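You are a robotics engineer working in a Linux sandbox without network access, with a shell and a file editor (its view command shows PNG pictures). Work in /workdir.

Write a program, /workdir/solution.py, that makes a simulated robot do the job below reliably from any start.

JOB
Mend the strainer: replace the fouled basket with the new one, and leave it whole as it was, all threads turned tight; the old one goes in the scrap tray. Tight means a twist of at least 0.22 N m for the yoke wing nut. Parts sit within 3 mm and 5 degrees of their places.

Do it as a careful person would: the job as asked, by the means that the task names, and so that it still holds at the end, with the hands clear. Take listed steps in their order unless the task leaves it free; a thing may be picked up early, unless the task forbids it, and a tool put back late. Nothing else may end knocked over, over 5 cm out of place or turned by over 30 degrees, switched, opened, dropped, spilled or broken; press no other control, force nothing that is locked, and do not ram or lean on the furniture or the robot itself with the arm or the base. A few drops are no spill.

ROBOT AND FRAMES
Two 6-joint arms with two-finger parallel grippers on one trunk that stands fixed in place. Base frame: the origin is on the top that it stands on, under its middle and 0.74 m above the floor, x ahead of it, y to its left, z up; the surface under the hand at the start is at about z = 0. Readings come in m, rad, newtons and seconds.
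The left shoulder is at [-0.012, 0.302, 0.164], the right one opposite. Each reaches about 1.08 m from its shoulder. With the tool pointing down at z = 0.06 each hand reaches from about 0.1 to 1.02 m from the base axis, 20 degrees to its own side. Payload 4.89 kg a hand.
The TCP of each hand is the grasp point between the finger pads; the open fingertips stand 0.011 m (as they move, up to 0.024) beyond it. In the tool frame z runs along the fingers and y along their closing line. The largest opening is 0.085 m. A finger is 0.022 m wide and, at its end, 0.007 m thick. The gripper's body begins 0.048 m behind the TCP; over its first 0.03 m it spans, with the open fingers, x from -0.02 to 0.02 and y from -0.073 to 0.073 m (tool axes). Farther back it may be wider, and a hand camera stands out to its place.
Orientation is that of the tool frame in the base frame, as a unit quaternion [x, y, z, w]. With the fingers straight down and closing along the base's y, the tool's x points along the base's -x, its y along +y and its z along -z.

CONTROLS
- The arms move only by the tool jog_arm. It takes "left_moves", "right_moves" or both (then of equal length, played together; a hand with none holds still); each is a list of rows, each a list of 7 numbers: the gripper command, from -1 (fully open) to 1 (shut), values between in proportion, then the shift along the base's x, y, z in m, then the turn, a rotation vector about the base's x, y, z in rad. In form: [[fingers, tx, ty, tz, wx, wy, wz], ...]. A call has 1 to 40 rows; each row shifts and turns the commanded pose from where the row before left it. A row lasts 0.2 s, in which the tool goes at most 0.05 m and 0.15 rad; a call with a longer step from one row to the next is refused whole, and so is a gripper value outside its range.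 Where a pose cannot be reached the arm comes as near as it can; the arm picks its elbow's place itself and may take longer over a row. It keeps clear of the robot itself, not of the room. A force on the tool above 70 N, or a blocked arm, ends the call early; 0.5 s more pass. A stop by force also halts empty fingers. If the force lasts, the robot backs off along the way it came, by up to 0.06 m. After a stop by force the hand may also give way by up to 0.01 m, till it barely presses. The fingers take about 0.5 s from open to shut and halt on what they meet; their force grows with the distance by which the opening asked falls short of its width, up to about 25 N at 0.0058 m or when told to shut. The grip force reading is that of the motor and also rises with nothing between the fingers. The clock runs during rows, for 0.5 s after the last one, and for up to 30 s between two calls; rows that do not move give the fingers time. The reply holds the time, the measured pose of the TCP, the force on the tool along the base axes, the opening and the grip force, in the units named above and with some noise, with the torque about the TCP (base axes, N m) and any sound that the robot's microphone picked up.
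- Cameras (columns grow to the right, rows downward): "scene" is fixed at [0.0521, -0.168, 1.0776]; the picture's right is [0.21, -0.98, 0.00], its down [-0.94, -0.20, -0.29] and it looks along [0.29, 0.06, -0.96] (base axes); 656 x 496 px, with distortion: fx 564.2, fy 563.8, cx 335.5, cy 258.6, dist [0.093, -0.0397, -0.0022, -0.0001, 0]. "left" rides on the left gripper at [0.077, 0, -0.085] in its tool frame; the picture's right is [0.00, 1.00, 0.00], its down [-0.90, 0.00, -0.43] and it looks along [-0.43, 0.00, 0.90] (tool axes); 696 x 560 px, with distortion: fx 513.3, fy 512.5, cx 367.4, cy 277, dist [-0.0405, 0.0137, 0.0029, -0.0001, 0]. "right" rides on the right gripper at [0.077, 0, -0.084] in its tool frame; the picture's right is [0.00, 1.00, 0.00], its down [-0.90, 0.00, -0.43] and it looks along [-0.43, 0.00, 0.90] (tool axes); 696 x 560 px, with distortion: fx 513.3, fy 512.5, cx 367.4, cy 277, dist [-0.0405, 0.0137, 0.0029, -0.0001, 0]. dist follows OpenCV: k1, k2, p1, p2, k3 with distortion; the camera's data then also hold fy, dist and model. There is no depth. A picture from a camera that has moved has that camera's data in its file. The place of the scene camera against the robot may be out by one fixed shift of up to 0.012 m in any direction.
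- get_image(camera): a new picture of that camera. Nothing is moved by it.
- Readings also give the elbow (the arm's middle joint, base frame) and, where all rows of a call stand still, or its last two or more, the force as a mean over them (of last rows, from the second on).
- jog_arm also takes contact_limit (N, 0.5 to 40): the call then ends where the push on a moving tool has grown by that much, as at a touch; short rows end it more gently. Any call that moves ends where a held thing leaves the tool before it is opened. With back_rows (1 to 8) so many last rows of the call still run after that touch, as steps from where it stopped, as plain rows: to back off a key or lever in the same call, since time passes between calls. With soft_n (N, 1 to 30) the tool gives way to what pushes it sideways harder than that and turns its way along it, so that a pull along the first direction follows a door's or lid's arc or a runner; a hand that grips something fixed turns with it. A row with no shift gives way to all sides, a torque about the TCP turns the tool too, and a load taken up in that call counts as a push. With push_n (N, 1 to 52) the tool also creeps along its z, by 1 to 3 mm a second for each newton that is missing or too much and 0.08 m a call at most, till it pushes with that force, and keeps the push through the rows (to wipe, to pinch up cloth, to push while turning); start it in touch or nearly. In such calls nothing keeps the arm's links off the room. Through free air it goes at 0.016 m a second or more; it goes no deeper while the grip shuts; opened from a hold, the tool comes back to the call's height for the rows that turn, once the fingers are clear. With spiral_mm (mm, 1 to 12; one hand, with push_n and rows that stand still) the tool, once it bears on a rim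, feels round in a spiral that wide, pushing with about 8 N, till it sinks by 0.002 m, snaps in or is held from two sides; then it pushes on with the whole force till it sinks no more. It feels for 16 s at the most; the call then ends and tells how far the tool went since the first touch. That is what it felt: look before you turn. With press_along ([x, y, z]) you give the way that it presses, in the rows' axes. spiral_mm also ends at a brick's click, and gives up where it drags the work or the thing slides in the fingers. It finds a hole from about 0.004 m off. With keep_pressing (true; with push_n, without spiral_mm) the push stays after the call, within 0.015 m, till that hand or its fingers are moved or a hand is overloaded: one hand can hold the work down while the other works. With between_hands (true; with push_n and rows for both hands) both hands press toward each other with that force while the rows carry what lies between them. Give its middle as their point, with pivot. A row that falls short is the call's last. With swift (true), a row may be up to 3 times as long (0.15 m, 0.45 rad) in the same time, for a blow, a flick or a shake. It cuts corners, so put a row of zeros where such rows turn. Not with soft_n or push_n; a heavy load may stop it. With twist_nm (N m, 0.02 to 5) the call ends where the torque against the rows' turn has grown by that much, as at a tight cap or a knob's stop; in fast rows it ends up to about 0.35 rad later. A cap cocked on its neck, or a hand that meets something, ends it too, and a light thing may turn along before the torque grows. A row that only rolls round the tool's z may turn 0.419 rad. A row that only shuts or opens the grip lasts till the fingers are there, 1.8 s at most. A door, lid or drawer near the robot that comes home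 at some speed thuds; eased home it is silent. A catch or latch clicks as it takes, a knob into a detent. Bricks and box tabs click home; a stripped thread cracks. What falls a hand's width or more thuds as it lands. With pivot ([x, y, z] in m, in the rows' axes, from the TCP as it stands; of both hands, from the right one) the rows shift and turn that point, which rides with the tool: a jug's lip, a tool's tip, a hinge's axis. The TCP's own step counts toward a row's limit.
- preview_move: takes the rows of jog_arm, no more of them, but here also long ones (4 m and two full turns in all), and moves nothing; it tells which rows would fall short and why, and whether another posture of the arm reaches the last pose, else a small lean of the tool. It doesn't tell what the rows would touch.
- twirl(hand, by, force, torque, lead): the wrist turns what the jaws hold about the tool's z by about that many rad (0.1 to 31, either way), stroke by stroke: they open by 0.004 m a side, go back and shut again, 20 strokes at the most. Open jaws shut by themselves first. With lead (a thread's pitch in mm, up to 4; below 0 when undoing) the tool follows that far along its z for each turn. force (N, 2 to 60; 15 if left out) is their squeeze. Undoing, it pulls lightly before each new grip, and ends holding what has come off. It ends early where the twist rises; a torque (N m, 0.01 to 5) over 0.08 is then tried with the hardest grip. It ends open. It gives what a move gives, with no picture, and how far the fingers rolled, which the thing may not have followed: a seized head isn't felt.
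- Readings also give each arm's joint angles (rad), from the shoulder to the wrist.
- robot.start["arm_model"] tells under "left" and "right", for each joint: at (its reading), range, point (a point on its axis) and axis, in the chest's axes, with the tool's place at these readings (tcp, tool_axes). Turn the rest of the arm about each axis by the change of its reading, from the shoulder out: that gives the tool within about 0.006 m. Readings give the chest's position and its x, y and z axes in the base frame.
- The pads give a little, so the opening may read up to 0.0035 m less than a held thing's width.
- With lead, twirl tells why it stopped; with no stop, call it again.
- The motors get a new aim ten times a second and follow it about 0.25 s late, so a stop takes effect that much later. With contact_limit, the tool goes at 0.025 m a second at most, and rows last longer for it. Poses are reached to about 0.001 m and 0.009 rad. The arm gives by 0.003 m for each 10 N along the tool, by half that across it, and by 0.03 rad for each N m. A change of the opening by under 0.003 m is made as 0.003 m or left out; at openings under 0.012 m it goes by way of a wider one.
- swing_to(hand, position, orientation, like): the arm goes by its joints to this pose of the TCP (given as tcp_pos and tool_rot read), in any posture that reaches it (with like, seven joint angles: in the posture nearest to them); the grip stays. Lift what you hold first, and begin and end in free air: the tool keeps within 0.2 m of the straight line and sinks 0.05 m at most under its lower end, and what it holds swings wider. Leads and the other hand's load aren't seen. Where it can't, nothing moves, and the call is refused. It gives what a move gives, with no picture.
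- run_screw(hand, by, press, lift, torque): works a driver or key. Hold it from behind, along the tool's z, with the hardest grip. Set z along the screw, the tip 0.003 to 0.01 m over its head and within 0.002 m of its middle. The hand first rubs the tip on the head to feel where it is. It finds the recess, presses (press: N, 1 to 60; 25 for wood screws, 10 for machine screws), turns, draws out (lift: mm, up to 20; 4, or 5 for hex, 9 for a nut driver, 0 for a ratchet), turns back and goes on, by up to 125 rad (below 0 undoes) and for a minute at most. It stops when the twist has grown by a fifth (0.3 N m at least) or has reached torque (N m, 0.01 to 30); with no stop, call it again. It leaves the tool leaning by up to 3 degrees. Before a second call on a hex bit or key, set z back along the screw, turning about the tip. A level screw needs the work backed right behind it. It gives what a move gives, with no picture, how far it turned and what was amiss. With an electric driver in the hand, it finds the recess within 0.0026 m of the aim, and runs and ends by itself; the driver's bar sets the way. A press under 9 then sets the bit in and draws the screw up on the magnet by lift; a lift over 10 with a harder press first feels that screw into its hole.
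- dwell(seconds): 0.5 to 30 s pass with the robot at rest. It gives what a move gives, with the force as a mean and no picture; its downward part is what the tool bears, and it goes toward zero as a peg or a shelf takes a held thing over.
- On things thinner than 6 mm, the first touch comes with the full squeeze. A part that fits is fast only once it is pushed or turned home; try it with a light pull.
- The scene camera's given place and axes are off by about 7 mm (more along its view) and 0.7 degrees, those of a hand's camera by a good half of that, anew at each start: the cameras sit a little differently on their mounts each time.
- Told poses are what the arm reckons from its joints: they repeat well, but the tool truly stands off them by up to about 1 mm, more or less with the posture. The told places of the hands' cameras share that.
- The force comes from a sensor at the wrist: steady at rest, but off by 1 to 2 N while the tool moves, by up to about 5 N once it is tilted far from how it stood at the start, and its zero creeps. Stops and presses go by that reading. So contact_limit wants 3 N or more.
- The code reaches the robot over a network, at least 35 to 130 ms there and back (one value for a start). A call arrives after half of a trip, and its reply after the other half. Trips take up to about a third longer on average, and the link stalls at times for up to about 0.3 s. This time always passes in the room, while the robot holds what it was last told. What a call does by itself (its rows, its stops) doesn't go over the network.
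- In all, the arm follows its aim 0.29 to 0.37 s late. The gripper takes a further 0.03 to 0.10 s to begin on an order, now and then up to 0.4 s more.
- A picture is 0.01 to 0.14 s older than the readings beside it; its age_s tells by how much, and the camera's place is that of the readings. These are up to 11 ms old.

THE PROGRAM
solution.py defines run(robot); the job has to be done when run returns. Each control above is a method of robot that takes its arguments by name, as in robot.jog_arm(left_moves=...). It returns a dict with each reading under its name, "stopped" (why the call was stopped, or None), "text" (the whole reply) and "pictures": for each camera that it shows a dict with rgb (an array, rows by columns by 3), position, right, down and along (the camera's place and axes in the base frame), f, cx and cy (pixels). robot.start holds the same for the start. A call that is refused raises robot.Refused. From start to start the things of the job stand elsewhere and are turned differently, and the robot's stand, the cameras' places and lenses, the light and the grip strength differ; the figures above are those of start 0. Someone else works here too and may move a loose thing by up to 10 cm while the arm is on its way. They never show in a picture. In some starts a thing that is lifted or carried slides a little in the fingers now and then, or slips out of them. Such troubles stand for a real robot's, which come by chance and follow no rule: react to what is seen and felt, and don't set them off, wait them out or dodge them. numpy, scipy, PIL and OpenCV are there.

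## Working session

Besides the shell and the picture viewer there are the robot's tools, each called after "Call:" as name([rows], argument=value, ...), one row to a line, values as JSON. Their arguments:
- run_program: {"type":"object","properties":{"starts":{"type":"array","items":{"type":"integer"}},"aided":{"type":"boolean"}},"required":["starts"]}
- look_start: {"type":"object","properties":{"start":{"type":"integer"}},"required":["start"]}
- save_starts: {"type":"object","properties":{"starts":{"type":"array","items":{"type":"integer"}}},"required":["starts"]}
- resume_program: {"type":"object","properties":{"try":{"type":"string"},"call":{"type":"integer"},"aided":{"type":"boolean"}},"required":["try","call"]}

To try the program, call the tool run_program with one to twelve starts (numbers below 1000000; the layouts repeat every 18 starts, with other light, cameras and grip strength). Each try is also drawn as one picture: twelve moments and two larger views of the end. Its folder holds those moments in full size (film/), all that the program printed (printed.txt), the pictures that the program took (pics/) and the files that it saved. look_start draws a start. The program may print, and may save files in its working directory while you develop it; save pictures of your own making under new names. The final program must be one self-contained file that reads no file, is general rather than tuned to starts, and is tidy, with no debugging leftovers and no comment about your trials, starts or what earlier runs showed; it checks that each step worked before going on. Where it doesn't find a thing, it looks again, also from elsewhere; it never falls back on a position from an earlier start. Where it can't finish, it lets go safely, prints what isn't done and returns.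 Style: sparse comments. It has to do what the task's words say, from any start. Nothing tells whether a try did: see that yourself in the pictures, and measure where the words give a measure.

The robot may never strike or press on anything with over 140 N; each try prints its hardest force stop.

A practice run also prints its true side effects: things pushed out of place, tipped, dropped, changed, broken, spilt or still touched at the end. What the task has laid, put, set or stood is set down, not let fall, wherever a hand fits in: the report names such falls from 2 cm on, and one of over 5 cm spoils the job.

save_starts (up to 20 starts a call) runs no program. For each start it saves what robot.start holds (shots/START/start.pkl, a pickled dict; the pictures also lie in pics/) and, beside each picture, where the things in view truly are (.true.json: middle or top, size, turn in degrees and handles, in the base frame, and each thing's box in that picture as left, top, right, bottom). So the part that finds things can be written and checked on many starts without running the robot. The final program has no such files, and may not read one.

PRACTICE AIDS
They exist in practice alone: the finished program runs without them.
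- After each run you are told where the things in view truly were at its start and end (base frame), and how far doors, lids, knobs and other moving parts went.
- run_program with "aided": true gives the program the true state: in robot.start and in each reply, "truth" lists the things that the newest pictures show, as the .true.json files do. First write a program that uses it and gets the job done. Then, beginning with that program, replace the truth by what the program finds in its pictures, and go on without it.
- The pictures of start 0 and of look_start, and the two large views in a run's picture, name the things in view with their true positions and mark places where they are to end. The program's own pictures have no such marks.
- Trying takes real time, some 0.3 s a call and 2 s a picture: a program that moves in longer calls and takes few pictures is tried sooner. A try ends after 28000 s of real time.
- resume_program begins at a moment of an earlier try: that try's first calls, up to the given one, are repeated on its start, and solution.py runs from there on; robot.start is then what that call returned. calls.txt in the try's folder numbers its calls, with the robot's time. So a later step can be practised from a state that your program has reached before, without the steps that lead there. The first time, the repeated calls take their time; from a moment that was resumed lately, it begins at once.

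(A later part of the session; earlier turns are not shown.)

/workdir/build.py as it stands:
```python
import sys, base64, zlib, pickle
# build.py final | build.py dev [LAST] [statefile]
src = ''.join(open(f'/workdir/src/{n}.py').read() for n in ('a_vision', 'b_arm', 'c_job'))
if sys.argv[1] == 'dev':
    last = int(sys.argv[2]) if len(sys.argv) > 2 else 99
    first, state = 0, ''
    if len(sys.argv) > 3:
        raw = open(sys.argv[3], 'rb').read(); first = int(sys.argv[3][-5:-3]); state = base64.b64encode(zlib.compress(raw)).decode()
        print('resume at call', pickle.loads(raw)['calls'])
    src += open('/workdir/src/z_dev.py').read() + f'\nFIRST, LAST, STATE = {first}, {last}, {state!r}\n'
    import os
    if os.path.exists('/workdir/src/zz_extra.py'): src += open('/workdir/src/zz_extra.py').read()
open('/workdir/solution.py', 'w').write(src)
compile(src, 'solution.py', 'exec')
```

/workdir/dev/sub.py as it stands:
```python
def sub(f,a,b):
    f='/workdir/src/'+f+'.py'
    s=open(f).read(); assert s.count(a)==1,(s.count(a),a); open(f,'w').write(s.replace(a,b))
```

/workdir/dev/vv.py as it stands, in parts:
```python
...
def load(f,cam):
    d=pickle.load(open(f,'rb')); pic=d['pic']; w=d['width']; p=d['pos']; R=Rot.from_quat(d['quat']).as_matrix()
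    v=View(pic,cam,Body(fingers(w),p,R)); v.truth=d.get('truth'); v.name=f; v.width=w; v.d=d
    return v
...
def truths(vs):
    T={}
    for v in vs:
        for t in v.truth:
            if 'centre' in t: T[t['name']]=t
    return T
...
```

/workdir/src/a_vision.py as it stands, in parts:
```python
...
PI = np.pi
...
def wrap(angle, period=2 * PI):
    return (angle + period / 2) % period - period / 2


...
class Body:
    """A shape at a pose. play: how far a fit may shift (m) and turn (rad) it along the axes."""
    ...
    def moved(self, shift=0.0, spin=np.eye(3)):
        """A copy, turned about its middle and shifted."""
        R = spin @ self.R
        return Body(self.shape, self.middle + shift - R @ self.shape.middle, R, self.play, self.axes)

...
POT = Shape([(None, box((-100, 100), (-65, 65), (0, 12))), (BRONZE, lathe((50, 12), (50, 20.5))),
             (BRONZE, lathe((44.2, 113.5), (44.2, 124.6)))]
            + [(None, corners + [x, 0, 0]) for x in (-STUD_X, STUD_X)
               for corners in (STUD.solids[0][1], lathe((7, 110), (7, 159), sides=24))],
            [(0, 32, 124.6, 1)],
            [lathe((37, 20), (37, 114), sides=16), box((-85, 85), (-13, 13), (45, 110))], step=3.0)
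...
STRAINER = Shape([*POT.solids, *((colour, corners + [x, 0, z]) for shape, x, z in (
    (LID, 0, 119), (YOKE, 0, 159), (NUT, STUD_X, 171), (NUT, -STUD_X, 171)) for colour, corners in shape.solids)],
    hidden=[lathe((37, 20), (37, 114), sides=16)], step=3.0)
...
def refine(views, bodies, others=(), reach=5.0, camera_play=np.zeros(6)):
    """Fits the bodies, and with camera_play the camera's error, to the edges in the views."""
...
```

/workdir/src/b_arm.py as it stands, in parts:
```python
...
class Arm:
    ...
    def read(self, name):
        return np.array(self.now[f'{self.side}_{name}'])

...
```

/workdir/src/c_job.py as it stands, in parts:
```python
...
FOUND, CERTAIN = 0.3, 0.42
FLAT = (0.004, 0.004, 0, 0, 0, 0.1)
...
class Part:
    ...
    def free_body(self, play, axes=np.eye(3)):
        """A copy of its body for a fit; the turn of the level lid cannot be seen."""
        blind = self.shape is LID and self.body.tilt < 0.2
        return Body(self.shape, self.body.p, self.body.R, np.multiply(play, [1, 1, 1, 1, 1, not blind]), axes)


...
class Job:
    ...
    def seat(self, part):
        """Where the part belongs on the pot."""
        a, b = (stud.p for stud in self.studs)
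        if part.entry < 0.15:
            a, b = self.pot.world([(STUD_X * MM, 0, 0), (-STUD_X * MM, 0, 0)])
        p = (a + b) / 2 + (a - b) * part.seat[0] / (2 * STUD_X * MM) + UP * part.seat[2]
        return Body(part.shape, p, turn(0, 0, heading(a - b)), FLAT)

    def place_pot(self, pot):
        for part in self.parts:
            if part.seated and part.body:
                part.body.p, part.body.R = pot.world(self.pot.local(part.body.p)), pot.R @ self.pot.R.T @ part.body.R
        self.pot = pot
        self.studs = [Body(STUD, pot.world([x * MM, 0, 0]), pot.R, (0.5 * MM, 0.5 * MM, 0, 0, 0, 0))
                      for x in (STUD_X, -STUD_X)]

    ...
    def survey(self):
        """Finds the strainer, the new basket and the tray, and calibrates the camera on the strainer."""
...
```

```bash
cd /workdir; sed -n 361,700p src/c_job.py
```

```text
        options = []
        for grip in part.grips[:2 - part.seated]:
            for p, R in part.grasps(grip, PITCHES[:1 if part.seated else None]):
                x, y, z = part.body.R[:, 2] @ R
                pitch = np.arctan2(x, -z) * (abs(y) < 0.7)
                awkward = 3 * (grip is not part.grips[0] or z > -0.95) + 5 * abs(pitch - np.clip(pitch, -0.5, 1.05))
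                opening = None if part.seated else grip.opening
                options.append((cost(p, R) + awkward, p, R, opening, part.run_up(p, R), grip))
        if option := self.pick(options):
            part.grip = option[-1]
            return option[1:3]
        raise Trouble(f'the {part.name} is out of reach')

    # ---- gripping and letting go

    def seize(self, part, cost=lambda p, R: 0.0, skew=lambda p, R: 0.0):
        """Closes the fingers on the part, looking at it anew before and after the last of the way."""
        arm = self.arm
        part.body = part.body or self.seat(part)
        p, R = self.choose_grasp(part, cost)
        skew = turn(0, 0, skew(p, R))
        back = part.run_up(p, R)
        self.go(p - back * R[:, 2], skew @ R, part.grip.opening)
        for way, leeway in ((back, 0.02), (0, 0.004)):
            view = self.look()
            if part.seated:
                self.see_pot(view)
            if not self.see(view, part, 0.012 if part.seated else 0.12) and (part.shape is NUT or not part.seated):
                raise Trouble(f'the {part.name} is not where it was')
            p, R = part.grasp_like(R)
            if norm((p - way * R[:, 2] - arm.p)[:2]) > leeway or norm(rotvec(skew @ R @ arm.R.T)) > 0.35:
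                raise Trouble(f'the {part.name} has moved')
            arm.move((p - way * R[:, 2], skew @ R))
            if way and arm.feel(p, skew @ R, 5) and norm(arm.p - p) > 0.003:
                raise Trouble(f'the fingers met something beside the {part.name}')
        self.in_hand = (part.body.p - arm.p) @ skew @ R, (skew @ R).T @ part.body.R
        self.in_hand[0][1] -= ((part.body.world(UP * part.grip.height) - arm.p) @ skew @ R)[1]
        arm.send([arm.open_to(0)])
        if not self.grips(part):
            raise Trouble(f'the fingers missed the {part.name}')

    def grips(self, part):
        return abs(self.arm.width - part.grip.width) < 0.004

    def check_grip(self):
        if not self.grips(self.held):
            raise Trouble(f'the {self.held.name} has left the fingers')

    def held_squarely(self):
        return self.held.grip is self.held.grips[0] and self.in_hand[1][2, 2] < -0.95

    def lift(self, part):
        """Draws the gripped part off the pot or the table."""
        arm = self.arm
        way = max(part.entry - part.body.p[2], 0) * part.seated + 0.008
        back = part.run_up(arm.p, arm.R)
        self.held = part
        if arm.feel_to(arm.p[2] + way, 9):
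            self.check_grip()
            self.held = None
            raise Trouble(f'the {part.name} does not come free')
        part.seated = False
        if arm.R[2, 2] > -0.99:
            arm.move((arm.aim_p - back * arm.aim_R[:, 2], arm.aim_R))

    def pick_up(self, part):
        if self.held is not part:
            if not part.seated:
                self.locate(part)
            self.seize(part)
            self.lift(part)

    def let_go(self, body):
        """Opens, backs off and checks that the part stays where that body is, unless it is meant to tip over."""
        arm, part = self.arm, self.held
        arm.send([arm.open_to(part.grip.opening)])
        self.held, part.body = None, body
        arm.move((arm.aim_p - part.run_up(arm.p, arm.R) * arm.aim_R[:, 2], arm.aim_R))
        if body.tilt > 0.05:
            part.lost = True
            return
        view = self.look()
        if part.seated:
            self.see_pot(view)
        if not self.see(view, part, 0.02):
            raise Trouble(f'the {part.name} did not stay where it was put')

    def hover(self, place, height):
        """Carries the held part to above a place, and looks."""
        self.go(*self.holding_at(place.moved(UP * height)))
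        self.check_grip()
        view = self.look()
        if self.held_squarely():
            self.see_held(view)
        return view

    def set_down(self, place):
        arm, part = self.arm, self.held
        self.hover(place, 0.05)
        p, R = self.holding_at(place)
        arm.move((p + UP * 0.03, R), (p + UP * 0.012, R), step=0.015)
        square = self.held_squarely()
        touched = arm.feel_to(p[2] - 0.005 * square, 3.5)
        self.check_grip()
        if square and (not touched or arm.p[2] > p[2] + 0.005):
            self.bare &= norm(GRID - place.p) > 0.02
            raise Trouble(f'the {part.name} does not come to rest where it should')
        self.let_go(place)

    def park(self, part):
        """Sets the held part on a free spot, as upright as the hand can manage."""
        place = self.choose_place(self.free_spots(), [0] if self.held_squarely() else [0, 0.35, 0.75, 1.57, 2])
        room = self.room(place.middle)
        shown, bare = self.scan(self.hover(place, CARRY), [part.body])
        self.bare &= bare | ~shown | (norm((GRID - place.middle)[..., :2]) > 0.045)
        if self.room(place.middle) < min(room, 0.04):
            raise Trouble(f'the place for the {part.name} is no longer free')
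        self.set_down(place)

    def fit(self, part):
        """Puts the held part in its place on the pot; where it stops short of that, it feels round for the way in."""
        arm, nut = self.arm, part.shape is NUT
        options = []
        for spin in (turn(0, 0, a) for a in np.arange(0, 2 * PI, PI / 8 if nut else PI)):
            p, R = self.holding_at(self.seat(part).moved(spin=spin))
            options.append((abs(arm.roll(p, R) + 2) if nut else norm(rotvec(spin)), p, R, None, 0.08, spin))
        if not (option := self.pick(options)):
            raise Trouble(f'the place of the {part.name} is out of reach')
        rest = part.seat[2] + THREAD * nut
        for _ in range(3):
            p, R = self.holding_at(self.seat(part).moved(UP * (CARRY - part.seat[2]), option[-1]))
            self.go(p + R @ [-0.012, 0.02, 0], R)
            self.check_grip()
            view = self.look()
            self.see_held(view)
            self.see_pot(view)
            place = self.seat(part).moved(UP * (rest - part.seat[2]), option[-1])
            p, R = self.holding_at(place)
            if norm((p - arm.p)[:2]) > 0.035:
                continue
            over = p[2] + part.entry + 0.004 - rest
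            arm.move(*[(np.r_[p[:2], arm.p[2]], R)] * 2, (np.r_[p[:2], over], R), step=0.02)
            arm.feel_to(p[2] - 0.003)
            if arm.p[2] > p[2] + 0.0025 and part is not self.new and self.grips(part):
                arm.send([arm.row()] * 2, push_n=6, spiral_mm=3)
            self.check_grip()
            if arm.p[2] < p[2] + 0.0025 or arm.feel_to(over, 9):
                self.check_grip()
                part.seated = True
                return self.let_go(place)
        raise Trouble(f'the {part.name} does not go into its place')

    # ---- threads

    def regrip(self, nut, angle):
        """Opens, turns the wrist back by an angle and grips the nut again, giving way to any sideways push."""
        arm = self.arm
        shift = np.clip(arm.read('contact_force') * 0.1 * MM, -MM, MM)
        shift[2] = nut.grasp_like(arm.R)[0][2] - arm.aim_p[2]
        rows = [arm.open_to(nut.grip.opening), *arm.spin(angle), arm.row(shift), arm.open_to(0)]
        if arm.send(rows) or not self.grips(nut):
            raise Trouble('the fingers missed the wing nut')

    def threaded(self):
        """Whether the gripped nut resists a light pull; if it does not, it is left lifted a little."""
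        arm = self.arm
        start = arm.aim_p[2]
        held = arm.feel_to(start + 0.005, 5) and arm.p[2] < start + 0.004
        if held:
            arm.send(arm.rows([arm.above(start)]))
        return held

    def seize_nut(self, nut, low, high):
        """Grips a nut on its stud with the wrist's roll between low and high; the hub allows a little skew."""
        def excess(p, R):
            roll = self.arm.roll(p, R)
            return roll - np.clip(roll, low, high)

        self.seize(nut, lambda p, R: 10 * abs(excess(p, R)), excess)

    def unscrew(self, nut):
        arm = self.arm
        self.seize_nut(nut, 0.3, 2.85)
        for _ in range(24):
            if arm.send(arm.spin(PI, PITCH / 2), twist_nm=1.2):
                raise Trouble('the wing nut does not turn')
            nut.body.p[2] = min(nut.body.p[2] + PITCH / 2, nut.seat[2] + THREAD)
            if nut.body.p[2] > nut.seat[2] + THREAD - 0.2 * MM and not self.threaded():
                return self.lift(nut)
            self.regrip(nut, -PI)
        raise Trouble('the wing nut does not come off')

    def screw_down(self, nut):
        arm = self.arm
        self.seize_nut(nut, -2.85, -0.3)
        caught = False
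        for _ in range(24):
            left = nut.body.p[2] - nut.seat[2]
            push = [arm.row((0, 0, -MM))] * (not caught)
            if arm.send(push + arm.spin(-PI, -PITCH / 2, 0.4 if left > 1.5 * MM else 0.25), twist_nm=0.15):
                if left > 2.5 * MM:
                    raise Trouble('the wing nut binds on its thread')
                nut.body.p[2] = nut.seat[2]
                return
            if not caught:
                start = arm.aim_p[2]
                caught = self.threaded()
                if not caught:
                    arm.feel_to(start)
            nut.body.p[2] = max(nut.body.p[2] - caught * PITCH / 2, nut.seat[2])
            self.regrip(nut, PI)
        raise Trouble('the wing nut does not run down')

    def tighten(self, nut):
        arm = self.arm
        self.seize_nut(nut, -2.85, 0.3)
        while arm.read('joint angles')[6] < 2.9:
            twist = arm.read('moment')[2]
            if twist > TIGHT:
                return
            if arm.send(arm.spin(-np.clip((TIGHT + 0.04 - twist) / 1.6, 0.04, 0.25), step=0.1)):
                break
        raise Trouble('the wing nut does not get tight')

    def leave(self, nut):
        arm = self.arm
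        arm.send([arm.open_to(nut.grip.opening)])
        arm.move(arm.above(arm.p[2] + 0.035))
        view = self.look()
        self.see_pot(view)
        if not self.see(view, nut, 0.004) or norm(nut.body.p - self.seat(nut).p) > 0.002:
            raise Trouble('the wing nut is not down on the yoke')

    # ---- steps

    def remove(self, part):
        while part.seated or self.held is part or part.lost or part.body.tilt > 0.05 or part.body.bottom > 0.002:
            if part.shape is NUT and part.seated:
                self.unscrew(part)
            elif part.lost:
                self.find(part)
                continue
            self.pick_up(part)
            self.park(part)

    def in_tray(self, part):
        return (abs(self.tray.local(part.body.corners)) < [0.085, 0.075, 0.14]).all()

    def scrap(self, part):
        while True:
            if not part.seated and self.held is not part:
                self.see_tray(self.overlook(self.tray.p))
                self.locate(part)
                if self.in_tray(part):
                    return
            self.pick_up(part)
            place = self.choose_place([np.r_[self.tray.p[:2], 0.004]], [0, 0.35, 1.6])
            if not self.see_tray(self.hover(place, CARRY)) and not self.see_tray(self.overlook(self.tray.p)):
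                raise Trouble('the tray is not in sight')
            if norm((self.tray.p - place.middle)[:2]) > 0.02:
                raise Trouble('the tray has moved')
            self.set_down(place)
            if not part.lost:
                return

    def install(self, part):
        while not part.seated:
            self.pick_up(part)
            if self.held_squarely():
                self.fit(part)
            else:
                self.park(part)
        if part.shape is NUT:
            self.screw_down(part)
            self.leave(part)

    def fasten(self, nut):
        self.tighten(nut)
        self.leave(nut)

    def recover(self):
        """Gets the hand clear after a trouble, keeping a part that is still in it."""
        arm = self.arm
        if self.held and not self.grips(self.held):
            self.held.lost, self.held.seated, self.held = True, False, None
        if not self.held:
            arm.send([arm.open_to(min(arm.width + 0.02, 0.085))])
        if arm.p[2] < 0.25:
            arm.feel_to(arm.p[2] + 0.04, 12)

    def attempt(self, action, *parts):
        for tries_left in range(5, -1, -1):
            try:
                return action(*parts)
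            except (Trouble, self.robot.Refused) as trouble:
                print(f'{action.__name__}: {trouble}')
                self.recover()
                if not tries_left:
                    raise

    def steps(self):
        outer = [*self.nuts, self.yoke, self.lid]
        return [('find the parts', self.survey),
                *((f'take off the {part.name}', self.remove, part) for part in outer),
                ('put the fouled basket in the tray', self.scrap, self.old),
                *((f'put on the {part.name}', self.install, part) for part in [self.new, *outer[::-1]]),
                *(('tighten the wing nut', self.fasten, nut) for nut in self.nuts[::-1]),
                ('check that the fouled basket is in the tray', self.scrap, self.old)]

    def clear_start(self):
        """Swings the left arm out of the way and draws the right hand in."""
        left, arm = Arm(self.robot, 'left'), self.arm
        left.send(left.rows([(np.array(p), DOWN) for p in ((0.34, 0.42, 0.34), (0.28, 0.7, 0.34), (0.05, 0.84, 0.45))]))
        arm.now = left.now
        reach = turn(0, 0, arm.swing(arm.p))[:, 0]
        arm.move((arm.p - reach * max(0.0, arm.p[0] - 0.4) / reach[0] + UP * (0.34 - arm.p[2]), DOWN))

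    def run(self):
        self.clear_start()
        steps = self.steps()
        try:
            while steps:
                self.attempt(*steps[0][1:])
                steps.pop(0)
        except (Trouble, self.robot.Refused):
            print('Not done:', '; '.join(step[0] for step in steps))
        self.arm.move(self.arm.above(0.33))


def run(robot):
    Job(robot).run()
```

```bash
cd /workdir; cat src/z_dev.py src/zz_extra.py; cat dev/vv.py dev/t15.py dev/sub.py dev/t8.py
```

```text
# ================================================================ DEV
import pickle, functools, time, traceback
np.set_printoptions(precision=1, suppress=True, linewidth=200)
_LOG = open('log.txt', 'w', buffering=1)
_J = {}
def L(*a): print(f"[{_J['job'].arm.now['clock']:6.1f} c{_J['calls']}]", *a, file=_LOG)
def _b(b): return f"{b.p*1000} y{np.degrees(b.yaw):.1f} t{np.degrees(b.tilt):.1f} s{b.score:.2f}/{b.seen:.0f}"
def _truth(name, b):
    key = {'wing nut': 'yoke wing nut', 'yoke': 'clamp yoke', 'lid': 'strainer lid', 'pot': 'strainer pot'}.get(name, name)
    T = [t for t in _J.get('truth') or [] if 'centre' in t and (t['name'] == key or (key == 'fouled basket' and 'basket' in t['name'] and 'new' not in t['name']))]
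    if not T: return ''
    t = min(T, key=lambda t: norm(b.middle - t['centre']))
    return f" | err {(b.middle - t['centre'])*1000} a{np.degrees(wrap(b.yaw-np.radians(t['yaw']),PI)):.0f} tilt{t.get('tilt')}"
class _Robot:
    def __init__(s, r): s.r = r; s.start = r.start; s.Refused = r.Refused
    def jog_arm(s, **k):
        _J['calls'] += 1
        _J['jog'] = _J['calls']; o = s.r.jog_arm(**k); rows = k.get('right_moves')
        if not rows: print('   left', o['left_tcp_pos'], o['left_joint angles'], o['left_elbow'], o['stopped'], [x[:160] for x in o['text'].split('\n') if x and not x.startswith(('left','right','chest','clock','stopped'))], file=_LOG)
        else:
            d = np.sum(rows, 0)
            print(f"   {_J['calls']} t{o['clock']:.1f} n{len(rows)} g{rows[-1][0]:.1f} d{d[1:4]*1000} w{d[4:]*57.3} {[(a,b) for a,b in k.items() if 'moves' not in a] or ''} -> p{np.array(o['right_tcp_pos'])*1000} F{np.array(o.get('right_mean force',o['right_contact_force']))} M{o['right_moment'][2]:.2f} w{o['right_width']*1000:.1f} j {o['right_joint angles'][0]:.2f} {o['right_joint angles'][6]:.2f}", (o['stopped'] or '')[:90], [x[:160] for x in o['text'].split('\n') if x and not x.startswith(('left','right','chest','clock','stopped'))] or '', file=_LOG)
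        return o
    def preview_move(s, **k):
        _J['calls'] += 1
        o = s.r.preview_move(**k)
        if 'every row' not in o['text']: L('preview', o['text'][:130].replace('\n', ' '))
        return o
    def get_image(s, **k):
        _J['calls'] += 1
        o = s.r.get_image(**k); _J['truth'] = o.get('truth'); _J['pic'] = o['pictures'][k['camera']]
        return o
def _wrap(name, after=None):
    f = getattr(Job, name)
    @functools.wraps(f)
    def g(self, *a, **k):
        if not after: L('>>', name, *[getattr(x, 'name', '') for x in a if isinstance(x, Part)])
        try: r = f(self, *a, **k)
        except Trouble as e:
            L('!!', name, e); raise
        if after: after(self, r, *a)
        return r
    setattr(Job, name, g)
def _looked(job, v):
    _J['n'] += 1; a = job.arm
    pickle.dump(dict(pic=_J['pic'], pos=a.p, quat=a.read('tool_rot'), width=a.width, truth=_J['truth'], error=job.camera.error, bias=job.camera.bias, table=job.camera.table), open(f"v{_J['n']:03d}.pkl", 'wb'))
    L('look', _J['n'])
_wrap('look', _looked)
_wrap('see_pot', lambda j, r, v: L('  pot', _b(j.pot), _truth('pot', j.pot), 'studs', [(f"{(s.p-j.pot.world([x*MM,0,0]))[:2]*1000}", round(float(s.score), 2)) for s, x in zip(j.studs, (58, -58))]))
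_wrap('see', lambda j, r, v, part, *a: L('  see', part.name, r, _b(part.body), _truth(part.name, part.body)))
_wrap('see_held', lambda j, r, v: L('  held', _b(j.held.body), 'rel', j.in_hand[0]*1000, np.degrees(rotvec(j.in_hand[1] @ DOWN)), _truth(j.held.name, j.held.body)))
_wrap('calibrate', lambda j, r, s: L('  camera', j.camera.error*1000, j.camera.bias*1000, *['\n      ' + _b(p.body) + _truth(p.name, p.body) for p in j.parts if p.body]))
_wrap('choose_place', lambda j, r, *a: L('  place', _b(r), 'room', j.room(r.middle), 'lean', round(np.degrees(np.arccos(-j.holding_at(r)[1][2, 2]))), 'least', round(j.arm.least_swing, 2)))
_wrap('map_table', lambda j, r, *a: L('  clutter', [(b.corners.min(0)*1000, b.corners.max(0)*1000) for b in j.clutter]))
_wrap('see_tray', lambda j, r, v: L('  tray', r, _b(j.tray), _truth('scrap tray', j.tray)))
_wrap('choose_grasp', lambda j, r, p, c: L('  grasp', tuple(p.grip), r[0]*1000, 'z', r[1][:, 2]*10, 'x', r[1][:, 0]*10, 'least', round(j.arm.least_swing, 2)))
for _n in 'survey find seize lift set_down fit unscrew screw_down tighten leave let_go recover'.split(): _wrap(_n)
_attempt = Job.attempt
def _att(self, action, *parts):
    _J['step'] += 1
    L('== step', _J['step'], action.__name__, *[p.name for p in parts])
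    if _J['step'] < FIRST: return
    if _J['step'] > LAST: raise Trouble('dev stop')
    d = dict(self.__dict__); d.pop('robot'); d.pop('arm')
    def enc(o):
        if isinstance(o, Body): return ('B', [k for k, v in globals().items() if v is o.shape and k.isupper()][0], o.p, o.R, o.play)
        return o
    pickle.dump(dict(calls=_J['jog'], grip=self.arm.grip, aim=(self.arm.aim_p, self.arm.aim_R), bias=self.camera.bias, pot=enc(self.pot), tray=enc(self.tray), bare=self.bare, clutter=[b.shape.corners/MM for b in self.clutter], error=self.camera.error, table=self.camera.table, parts=[(enc(p.body), p.seated) for p in self.parts]), open(f"state{_J['step']:02d}.pk", 'wb'))
    return _attempt(self, action, *parts)
Job.attempt = _att
def run(robot):
    _J.update(calls=0, n=0, step=0)
    job = _J['job'] = Job(_Robot(robot))
    try:
        if STATE:
            import base64, zlib
            s = pickle.loads(zlib.decompress(base64.b64decode(STATE)))
            dec = lambda o: o and Body(globals()[o[1]], *o[2:])
            job.pot = dec(s['pot']); job.tray = dec(s['tray']); job.bare = s['bare']; job.clutter = [Body(Shape(hidden=[c]), np.zeros(3)) for c in s['clutter']]; job.camera.error = s['error']; job.camera.table = s['table']; job.arm.grip = s['grip']; job.arm.aim_p, job.arm.aim_R = s['aim']; job.camera.bias = s['bias']; _J['calls'] = _J['jog'] = s['calls']
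            job.place_pot(job.pot)
            for p, (b, seated) in zip(job.parts, s['parts']): p.body, p.seated = dec(b), seated
            Job.clear_start = lambda self: None
        job.run()
    except Exception:
        traceback.print_exc(file=_LOG); raise
    L('end cpu', round(time.process_time()))

class Skip(Exception): pass
_rng = np.random.default_rng()
_send = Arm.send
def _dropsend(self, rows, **o):
    job = _J['job']; part = job.held
    if part and not part.seated and self is job.arm and not o and not getattr(part, 'dropped', False) and job.held_squarely():
        if not hasattr(part, 'budget'): part.budget = _rng.uniform(0.02, 0.26)
        p = self.aim_p.copy()
        for k, row in enumerate(rows):
            p += row[1:4]
            if part is not job.new: part.budget -= norm(np.array(row[1:4]))
            if (norm((p - job.pot.p)[:2]) < 0.6 * part.budget and p[2] > 0.3) if part is job.new else part.budget < 0:
                part.dropped = True
                self.grip = 1 - 2 * (part.grip.width + 0.012) / 0.085
                tail = (rows[k + 1:] + [self.row()] * 3)[:3]
                _send(self, rows[:k + 1] + [[self.grip, *r[1:]] for r in tail])
                L('DROP', part.name, p * 1000, 'from pot', norm((p - job.pot.p)[:2]))
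                _send(self, [self.open_to(0.085)] * 8)
                return 'dropped'
    return _send(self, rows, **o)
Arm.send = _dropsend
def _find(self, part):
    key = {'wing nut': 'yoke wing nut', 'yoke': 'clamp yoke', 'lid': 'strainer lid'}.get(part.name, part.name)
    first = _J['n'] + 1; hint = part.body.middle
    for spot in [hint, *SURVEY[:4]]:
        self.overlook(spot)
        T = [t for t in _J['truth'] if t['name'] == key and 'centre' in t]
        if part.shape is NUT:
            o = [n for n in self.nuts if n is not part][0].body.middle
            T = [t for t in T if norm(o - t['centre']) > 0.012]
        if T: break
    else:
        L('LOST', part.name); part.body = None; raise Skip
    t = T[0]; n1 = _J['n']
    self.look_round(np.array(t['centre']))
    L('REST', part.name, np.array(t['centre']) * 1000, 'pot', self.pot.local(t['centre']) * 1000, 'tilt', t.get('tilt'), 'yaw', t['yaw'], 'views', first, n1)
    enc = lambda o: o and ([k for k, v in globals().items() if v is o.shape and k.isupper()][0], o.p, o.R)
    pickle.dump(dict(name=part.name, index=self.parts.index(part), hint=hint, truth=t, first=first, n1=n1, pot=enc(self.pot), tray=enc(self.tray), bare=self.bare, clutter=[b.shape.corners/MM for b in self.clutter], parts=[(enc(p.body), p.seated) for p in self.parts]), open(f'drop{self.parts.index(part)}.pk', 'wb'))
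    b = Body(part.shape, np.zeros(3), turn(0, 0, np.radians(t['yaw'])))
    part.body = b.moved(t['centre'] - b.middle)
    raise Skip
Job.find = _find
_att2 = Job.attempt
def _att3(self, action, *parts):
    try: _att2(self, action, *parts)
    except Skip: pass
Job.attempt = _att3
import sys, pickle, json, glob, time
sys.path.insert(0,'/workdir/src')
from a_vision import *
from PIL import Image, ImageDraw
np.set_printoptions(precision=4,suppress=True,linewidth=200)
MP=np.r_[.003,.003,.006,[.006]*3]
def load(f,cam):
    d=pickle.load(open(f,'rb')); pic=d['pic']; w=d['width']; p=d['pos']; R=Rot.from_quat(d['quat']).as_matrix()
    v=View(pic,cam,Body(fingers(w),p,R)); v.truth=d.get('truth'); v.name=f; v.width=w; v.d=d
    return v
def draw(v,bodies,sc=1,crop=None,text=None):
    im=cv2.resize(v.rgb,None,fx=sc,fy=sc,interpolation=cv2.INTER_CUBIC); allp=[]
    for b in bodies:
        e=v.edges(b,[v.hand,*bodies]); _,px,n,l=(x[v.inside(e[1])] for x in e)
        if len(px)<1: continue
        o,s=v.match(px,n,1.0); allp.append(px)
        for p,q in zip(px,s):
            x,y=np.round((p+0.5)*sc-0.5).astype(int); k=2 if sc>2 else 1
            im[y:y+k,x:x+k]=(0,255,0) if q>0.3 else (255,0,255)
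    im=Image.fromarray(im)
    if crop is not None:
        if len(crop)==2:
            c=np.vstack(allp) if allp else v.size[None]/2; crop=(*((c.min(0)+c.max(0))/2),*crop)
        x,y,w,h=crop
        im=im.crop((int((x-w/2)*sc),int((y-h/2)*sc),int((x-w/2)*sc)+int(w*sc),int((y-h/2)*sc)+int(h*sc)))
    if text: ImageDraw.Draw(im).text((3,3),text,fill=(255,255,0))
    return im
def mont(ims,cols,out='/workdir/pics/a.png'):
    w=max(i.width for i in ims); h=max(i.height for i in ims)
    m=Image.new('RGB',(w*min(cols,len(ims)),h*((len(ims)+cols-1)//cols)))
    for k,i in enumerate(ims): m.paste(i,((k%cols)*w,(k//cols)*h))
    m.save(out)
def truths(vs):
    T={}
    for v in vs:
        for t in v.truth:
            if 'centre' in t: T[t['name']]=t
    return T
def loadr(f):
    cam=Camera(); v=load(f,cam); cam.error=v.d['error'].copy(); cam.table=v.d['table']; cam.bias=v.d.get('bias',np.zeros(3)); return v
from vv import *
import types
exec(''.join(open(f'/workdir/src/{n}.py').read() for n in ('b_arm','c_job')))
st=pickle.load(open('/workdir/shots/0/start.pkl','rb'))
np.set_printoptions(precision=1)
for d in sys.argv[1:]:
    log=open(d+'/log.txt').read(); n=int(log[:log.index('  camera')].rsplit('look ',1)[1].split()[0])
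    j=Job(types.SimpleNamespace(start=st)); V=[load(f'{d}/v{i:03d}.pkl',j.camera) for i in range(1,n+1)]
    it=iter(V); j.overlook=lambda *a:next(it); j.go=lambda *a:None; j.look=lambda:next(it)
    cal=j.calibrate
    def c(s,*a):
        global it
        it=iter(V[-4:]); t=T['strainer pot']; print(d[-2:],n,'start',(s.middle-t['centre'])[:2]*1000,round(np.degrees(wrap(s.yaw-np.radians(t['yaw']),PI)),1),round(s.score,2),end=' | '); cal(s,*a)
    j.calibrate=c; T=truths(V)
    try: j.survey()
    except Trouble as e: print(e); continue
    t=T['strainer pot']; print(j.camera.error*1000,(j.pot.middle-t['centre'])[:2]*1000,round(np.degrees(wrap(j.pot.yaw-np.radians(t['yaw']),PI)),1),[round(float(b.score),2) for b in (j.pot,*j.bodies())])
def sub(f,a,b):
    f='/workdir/src/'+f+'.py'
    s=open(f).read(); assert s.count(a)==1,(s.count(a),a); open(f,'w').write(s.replace(a,b))
from vv import *
import re
run=sys.argv[1]; ims=[]
log=open(f'/workdir/runs/{run}/log.txt').read().split('\n')
SH={'wing nut':NUT,'yoke':YOKE,'lid':LID,'fouled basket':FOULED,'new basket':BASKET}
for n in sys.argv[2:]:
    v=loadr(f'/workdir/runs/{run}/v{int(n):03d}.pkl'); i=[k for k,l in enumerate(log) if l.endswith(f'look {n}')][0]; B=[]
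    for l in log[i+1:i+4]:
        if 'look' in l: break
        m=re.search(r'(?:see (.*) (?:True|False)|(pot)) \[([^\]]*)\] y(\S+)',l)
        if m: B.append(Body(POT if m[2] else SH[m[1]],np.array(m[3].split(),float)/1000,turn(0,0,np.radians(float(m[4])))))
    ims.append(draw(v,B,1,text=n))
mont(ims,min(3,len(ims)) if len(ims)!=4 else 2)
```

```bash
cd /workdir; mv src/zz_extra.py dev/drop_harness.py; cd dev; nproc; ls ../runs | tail -30; time python3 t15.py ../runs/021_* ../runs/020_*
```

```text
2
013_start31
013_start32
013_start33
013_start34
013_start35
014_start34
015_start34
016_start34
017_start22
017_start34
018_start22
019_start2
019_start3
019_start30
020_start38
020_start39
020_start44
020_start48
021_start54
021_start56
021_start57
021_start59
021_start60
021_start61
021_start62
021_start64
021_start65
021_start66
021_start69
021_start71
54 8 start [1.7 3.5] 0.1 0.36 | [-5.   0.5 -1.3  2.5  0.8 -4.4] [ 0.8 -0.9] 0.4 [0.53, 0.52, 0.55, 0.63, 0.51, 0.66]
56 8 start [ 0.5 -1.1] 0.7 0.6 | [ 1.4 -0.5 -2.1  0.6 -4.7 10.5] [0.3 0.2] 0.1 [0.57, 0.6, 0.59, 0.71, 0.5, 0.58]
57 8 start [ 3.6 -3.6] -0.4 0.49 | [  1.3  -1.2   5.7   9.6  10.8 -18.2] [ 0.6 -0.3] 0.7 [0.53, 0.38, 0.42, 0.48, 0.39, 0.46]
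59 8 start [-2.  -2.8] -0.1 0.56 | [-1.2  1.6  8.3 -2.3 12.2 -1.7] [ 0.1 -0.5] 0.1 [0.58, 0.56, 0.6, 0.64, 0.52, 0.51]
60 8 start [ 1.2 -2.7] 0.2 0.6 | [ 2.8 -0.7 -5.  -1.4 -3.6 12.8] [1.2 0.3] -0.6 [0.57, 0.58, 0.61, 0.65, 0.53, 0.56]
61 9 start [-1.1 -6. ] -0.2 0.53 | [ -2.    2.6   1.5   4.5  30.5 -44. ] [-0.5 -1.1] 2.4 [0.4, 0.25, 0.33, 0.49, 0.31, 0.54]
62 8 start [-2.8  0.9] 0.2 0.47 | [-1.6  4.3 -9.9  6.6  0.3  6.5] [ 0.4 -0. ] -0.1 [0.64, 0.62, 0.61, 0.67, 0.53, 0.49]
64 8 start [-3.   4.4] 0.0 0.56 | [-2.8 -0.   4.7 -4.6 -3.6 -2.5] [0.1 0.4] 0.0 [0.59, 0.59, 0.61, 0.65, 0.58, 0.58]
65 8 start [-3.5 -2.6] 0.2 0.58 | [-0.4  2.1  0.5 -0.3  4.1  0.3] [ 0.  -0.7] 0.3 [0.59, 0.6, 0.59, 0.63, 0.52, 0.53]
66 8 start [6.3 2. ] 0.2 0.54 | [  4.1  -1.7   7.   14.8 -26.2  50. ] [2.5 1.3] -2.9 [0.36, 0.21, 0.33, 0.53, 0.31, 0.56]
69 8 start [-3.2 -6.2] 0.4 0.47 | [ 4.2 -0.1 -0.8 -4.   5.  -1.8] [-0.6 -0. ] 0.7 [0.57, 0.57, 0.57, 0.67, 0.47, 0.5]
71 8 start [ 5.  -1.3] -0.3 0.63 | [ 1.9 -5.1  4.1  1.4  4.  -9.1] [-0.1  0.2] 0.4 [0.53, 0.29, 0.59, 0.58, 0.54, 0.59]
38 8 start [ 2.6 -1.8] 0.3 0.6 | [ 2.9 -1.5  1.1  3.2 -4.8  2.7] [0.9 0.6] 0.2 [0.57, 0.59, 0.59, 0.7, 0.52, 0.6]
39 8 start [2.4 0.5] -0.5 0.5 | [ 0.1 -3.4  0.4 -4.  -3.5  1.4] [ 1.1 -0.6] -0.7 [0.61, 0.6, 0.63, 0.67, 0.56, 0.56]
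44 8 start [ 2.4 -2.1] 0.0 0.48 | [ 2.4 -2.   3.3  4.6 -1.6 -4.8] [0.3 0.1] 0.2 [0.62, 0.6, 0.61, 0.64, 0.54, 0.55]
48 8 start [-3.5 -1.1] 0.3 0.49 | [  3.6   5.2  -4.1   4.  -13.9   7.7] [-0.1 -0.8] -0.3 [0.54, 0.51, 0.6, 0.65, 0.48, 0.43]
real	2m52.789s
user	5m1.755s
sys	0m5.428s
```

```bash
cd /workdir/dev; cat > t16.py <<'E'
from vv import *
import types
exec(''.join(open(f'/workdir/src/{n}.py').read() for n in ('b_arm','c_job')))
st=pickle.load(open('/workdir/shots/0/start.pkl','rb'))
class Stop(Exception): pass
out={}
for d in sys.argv[1:]:
    log=open(d+'/log.txt').read(); n=int(log[:log.index('  camera')].rsplit('look ',1)[1].split()[0])
    j=Job(types.SimpleNamespace(start=st)); V=[load(f'{d}/v{i:03d}.pkl',j.camera) for i in range(1,n+1)]
    it=iter(V); j.overlook=lambda *a:next(it)
    def c(s,*a):
        out[d]=(n,s.p,s.R,j.camera.table); raise Stop
    j.calibrate=c
    try: j.survey()
    except Stop: pass
pickle.dump(out,open('cal.pkl','wb'))
E
cat > t17.py <<'E'
from vv import *
import types
exec(''.join(open(f'/workdir/src/{n}.py').read() for n in ('b_arm','c_job')))
st=pickle.load(open('/workdir/shots/0/start.pkl','rb'))
np.set_printoptions(precision=1)
C=pickle.load(open('cal.pkl','rb'))
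def cal(self,strainer,views,far,mode):
    self.camera.bias = np.mean([view.told_p - view.hand.p for view in views], axis=0) * [1, 1, 0]
    camera_play = np.array([0.003, 0.003, 0.006, 0.006, 0.006, 0.006])
    strainer.play=np.array([.004,.004,0,0,0,0.01])
    if mode==1:
        refine(views, [strainer], reach=14, camera_play=camera_play*[1,1,1,0,0,0])
        refine(views, [strainer], reach=6, camera_play=camera_play)
    if mode==2:
        refine(views+far, [strainer], reach=14, camera_play=camera_play)
    if mode==3:
        refine(views+far, [strainer], reach=14, camera_play=camera_play*[1,1,1,0,0,0])
        refine(views+far, [strainer], reach=6, camera_play=camera_play)
    self.place_pot(Body(POT, strainer.p, strainer.R, FLAT))
    shown = [*self.nuts, self.yoke, self.lid]
    for part in shown:
        part.body = self.seat(part)
        part.body = part.free_body(FLAT)
    refine(views+far*(mode>1), [self.pot, *(part.body for part in shown)], reach=4, camera_play=camera_play)
    B=[b.moved() for b in (self.pot,*(part.body for part in shown))]
    for b in B: b.play=b.play*1e-4
    refine(views,B,reach=1)
    return [round(float(b.score),2) for b in B]
for d,(n,p,R,table) in C.items():
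    j=Job(types.SimpleNamespace(start=st)); V=[load(f'{d}/v{i:03d}.pkl',j.camera) for i in range(1,n+1)]; T=truths(V); t=T['strainer pot']
    for mode in map(int,sys.argv[1]):
        j.camera.error=np.zeros(6); j.camera.table=table
        for q in j.parts: q.body=None
        s=cal(j,Body(STRAINER,p,R),V[-4:],V[:-4],mode)
        print(d[-2:],mode,j.camera.error*1000,(j.pot.middle-t['centre'])[:2]*1000,round(np.degrees(wrap(j.pot.yaw-np.radians(t['yaw']),PI)),1),s,flush=True)
E
export OMP_NUM_THREADS=1 OPENBLAS_NUM_THREADS=1; python3 t16.py ../runs/021_* ../runs/020_*; (python3 t17.py 1 > /tmp/a1 &  python3 t17.py 3 > /tmp/a3; wait); paste -d'\n' /tmp/a1 /tmp/a3
```

```text
54 1 [-5.   0.5 -1.3  2.5  0.8 -4.4] [ 0.8 -0.9] 0.4 [0.53, 0.52, 0.55, 0.63, 0.51]
54 3 [-4.6  0.4 -1.4  2.3 -1.2  1.1] [ 0.9 -0.8] 0.0 [0.53, 0.53, 0.54, 0.63, 0.49]
56 1 [ 1.4 -0.5 -2.1  0.6 -4.7 10.4] [0.3 0.2] 0.1 [0.57, 0.6, 0.59, 0.71, 0.5]
56 3 [ 1.1 -0.6 -2.2 -0.1 -3.   6.1] [0.2 0.2] 0.4 [0.56, 0.59, 0.58, 0.7, 0.5]
57 1 [ 3.  -2.5  5.   5.2  1.5 -0. ] [ 0.9 -0.1] -0.4 [0.58, 0.57, 0.55, 0.65, 0.46]
57 3 [ 3.  -2.9  4.9  3.5  1.4  1. ] [ 0.8 -0.1] -0.5 [0.57, 0.57, 0.55, 0.66, 0.45]
59 1 [-1.2  1.6  8.3 -2.3 12.2 -1.8] [ 0.1 -0.5] 0.2 [0.58, 0.56, 0.6, 0.64, 0.52]
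59 3 [-0.7  1.4  8.2 -3.3  9.1  3. ] [ 0.1 -0.4] -0.2 [0.58, 0.55, 0.6, 0.64, 0.51]
60 1 [ 2.8 -0.7 -5.  -1.4 -3.5 12.8] [1.2 0.3] -0.6 [0.57, 0.58, 0.61, 0.65, 0.53]
60 3 [ 2.3 -1.2 -5.3 -4.2 -0.7  9.5] [0.9 0.2] -0.4 [0.53, 0.57, 0.59, 0.66, 0.5]
61 1 [ 3.2  2.5  2.   5.8  8.7 -2.3] [0.5 0.2] -0.3 [0.57, 0.56, 0.58, 0.68, 0.49]
61 3 [ 2.9  2.   2.   3.1  9.9 -4.1] [0.2 0.2] -0.1 [0.51, 0.55, 0.58, 0.68, 0.48]
62 1 [-1.6  4.3 -9.9  6.6  0.4  6.3] [ 0.4 -0. ] -0.1 [0.64, 0.62, 0.61, 0.67, 0.53]
62 3 [ -1.6   3.6 -10.1   3.    0.3   6.3] [ 0.2 -0.1] -0.1 [0.58, 0.61, 0.6, 0.68, 0.51]
64 1 [-2.8  0.   4.7 -4.6 -3.6 -2.6] [0.1 0.4] 0.0 [0.59, 0.59, 0.61, 0.65, 0.58]
64 3 [-3.  -0.2  4.7 -5.5 -2.2 -4.1] [0.  0.4] 0.2 [0.59, 0.58, 0.6, 0.65, 0.57]
65 1 [-0.4  2.1  0.5 -0.3  4.2  0.2] [ 0.  -0.7] 0.3 [0.59, 0.6, 0.59, 0.63, 0.52]
65 3 [-0.2  1.7  0.3 -2.7  2.8  1.4] [-0.1 -0.6] 0.2 [0.57, 0.6, 0.59, 0.64, 0.51]
66 1 [-1.1 -3.8  6.  10.9 -3.1 -0.6] [0.2 0.5] 0.3 [0.58, 0.62, 0.67, 0.69, 0.58]
66 3 [-1.1 -4.3  5.9  8.3 -3.  -0.5] [0.  0.5] 0.3 [0.55, 0.61, 0.66, 0.7, 0.54]
69 1 [ 4.3 -0.1 -0.8 -4.   4.7 -1.1] [-0.6 -0. ] 0.6 [0.57, 0.57, 0.57, 0.68, 0.48]
69 3 [ 4.5 -0.5 -0.9 -6.4  3.2  2.2] [-0.6  0. ] 0.4 [0.54, 0.56, 0.56, 0.69, 0.46]
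71 1 [ 3.1 -5.7  3.7 -0.9 -2.   0.5] [-0.1  0.4] -0.3 [0.58, 0.62, 0.65, 0.65, 0.6]
71 3 [ 3.2 -5.8  3.8 -1.4 -2.2  0.9] [-0.2  0.5] -0.3 [0.57, 0.62, 0.65, 0.65, 0.59]
38 1 [ 2.9 -1.5  1.1  3.2 -4.8  2.7] [0.9 0.6] 0.2 [0.57, 0.59, 0.6, 0.7, 0.52]
38 3 [ 2.9 -1.6  1.   2.3 -4.4 -1. ] [0.8 0.6] 0.4 [0.56, 0.59, 0.58, 0.69, 0.51]
39 1 [ 0.1 -3.4  0.4 -4.  -3.5  1.5] [ 1.1 -0.6] -0.7 [0.61, 0.6, 0.63, 0.67, 0.56]
39 3 [-0.  -3.8  0.2 -6.4 -2.6 -2.2] [ 1.  -0.6] -0.5 [0.58, 0.59, 0.61, 0.67, 0.54]
44 1 [ 2.4 -2.   3.3  4.6 -1.7 -4.7] [0.3 0.1] 0.2 [0.62, 0.61, 0.61, 0.64, 0.54]
44 3 [ 2.6 -2.7  3.   0.3 -2.9 -1.1] [0.2 0.1] -0.0 [0.53, 0.58, 0.59, 0.65, 0.51]
48 1 [  3.6   5.2  -4.1   4.  -13.9   7.6] [-0.1 -0.8] -0.3 [0.54, 0.51, 0.6, 0.65, 0.49]
48 3 [  2.9   4.6  -4.1   1.2 -10.2   5.4] [-0.3 -0.8] -0.1 [0.49, 0.49, 0.59, 0.64, 0.47]
```

```bash
cd /workdir/dev; python3 - <<'E'
from sub import sub
sub('c_job','''        strainer.play = np.array(FLAT)
        views = []
''','''        strainer.play = np.array([0.004, 0.004, 0, 0, 0, 0.01])
        views = []
''')
sub('c_job','''        refine(views, [strainer], reach=14, camera_play=camera_play)
''','''        refine(views, [strainer], reach=14, camera_play=camera_play * [1, 1, 1, 0, 0, 0])
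        refine(views, [strainer], reach=6, camera_play=camera_play)
''')
sub('c_job','''self.lid.body.score) < FOUND:
''','''self.lid.body.score) < CERTAIN:
            self.camera.error = np.zeros(6)
''')
E
cd ..; python3 build.py dev; grep -h "REST" runs/021_*/log.txt | grep yoke | cut -c1-200; grep -l "REST yoke.*tilt 1[78]" runs/021_*/log.txt
```

```text
[ 340.1 c136] REST yoke [269. -54.   6.] pot [160.6 143.3   6. ] tilt 0 yaw -130.0 views 23 23
[ 327.2 c139] REST yoke [182. -73.   6.] pot [ 59.  144.4   6. ] tilt 180 yaw -58.0 views 24 24
[ 330.9 c140] REST yoke [141.  36.   6.] pot [172.5  21.7   6. ] tilt 0 yaw -178.0 views 23 23
[ 323.9 c136] REST yoke [359.  38.  11.] pot [196.9  25.   11. ] tilt 90 yaw -123.0 views 23 23
[ 324.2 c138] REST yoke [ 319. -270.    6.] pot [135.1  96.9   6. ] tilt 0 yaw -97.0 views 24 24
[ 359.8 c138] REST yoke [ 173. -317.    6.] pot [  35.  -179.4    6. ] tilt 180 yaw 38.0 views 24 24
[ 331.7 c136] REST yoke [210. -73.  68.] pot [-72.3  57.6  68. ] tilt 97 yaw -147.0 views 23 23
[ 318.3 c136] REST yoke [ 269. -251.    6.] pot [-63.2 -87.1   6. ] tilt 0 yaw -100.0 views 23 23
[ 339.2 c137] REST yoke [ 220. -273.    6.] pot [-187.1  -71.5    6. ] tilt 180 yaw -112.0 views 23 23
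[ 318.0 c138] REST yoke [188.  35.   6.] pot [-197.1    8.     6. ] tilt 0 yaw 33.0 views 24 24
runs/021_start56/log.txt
runs/021_start61/log.txt
runs/021_start69/log.txt
```

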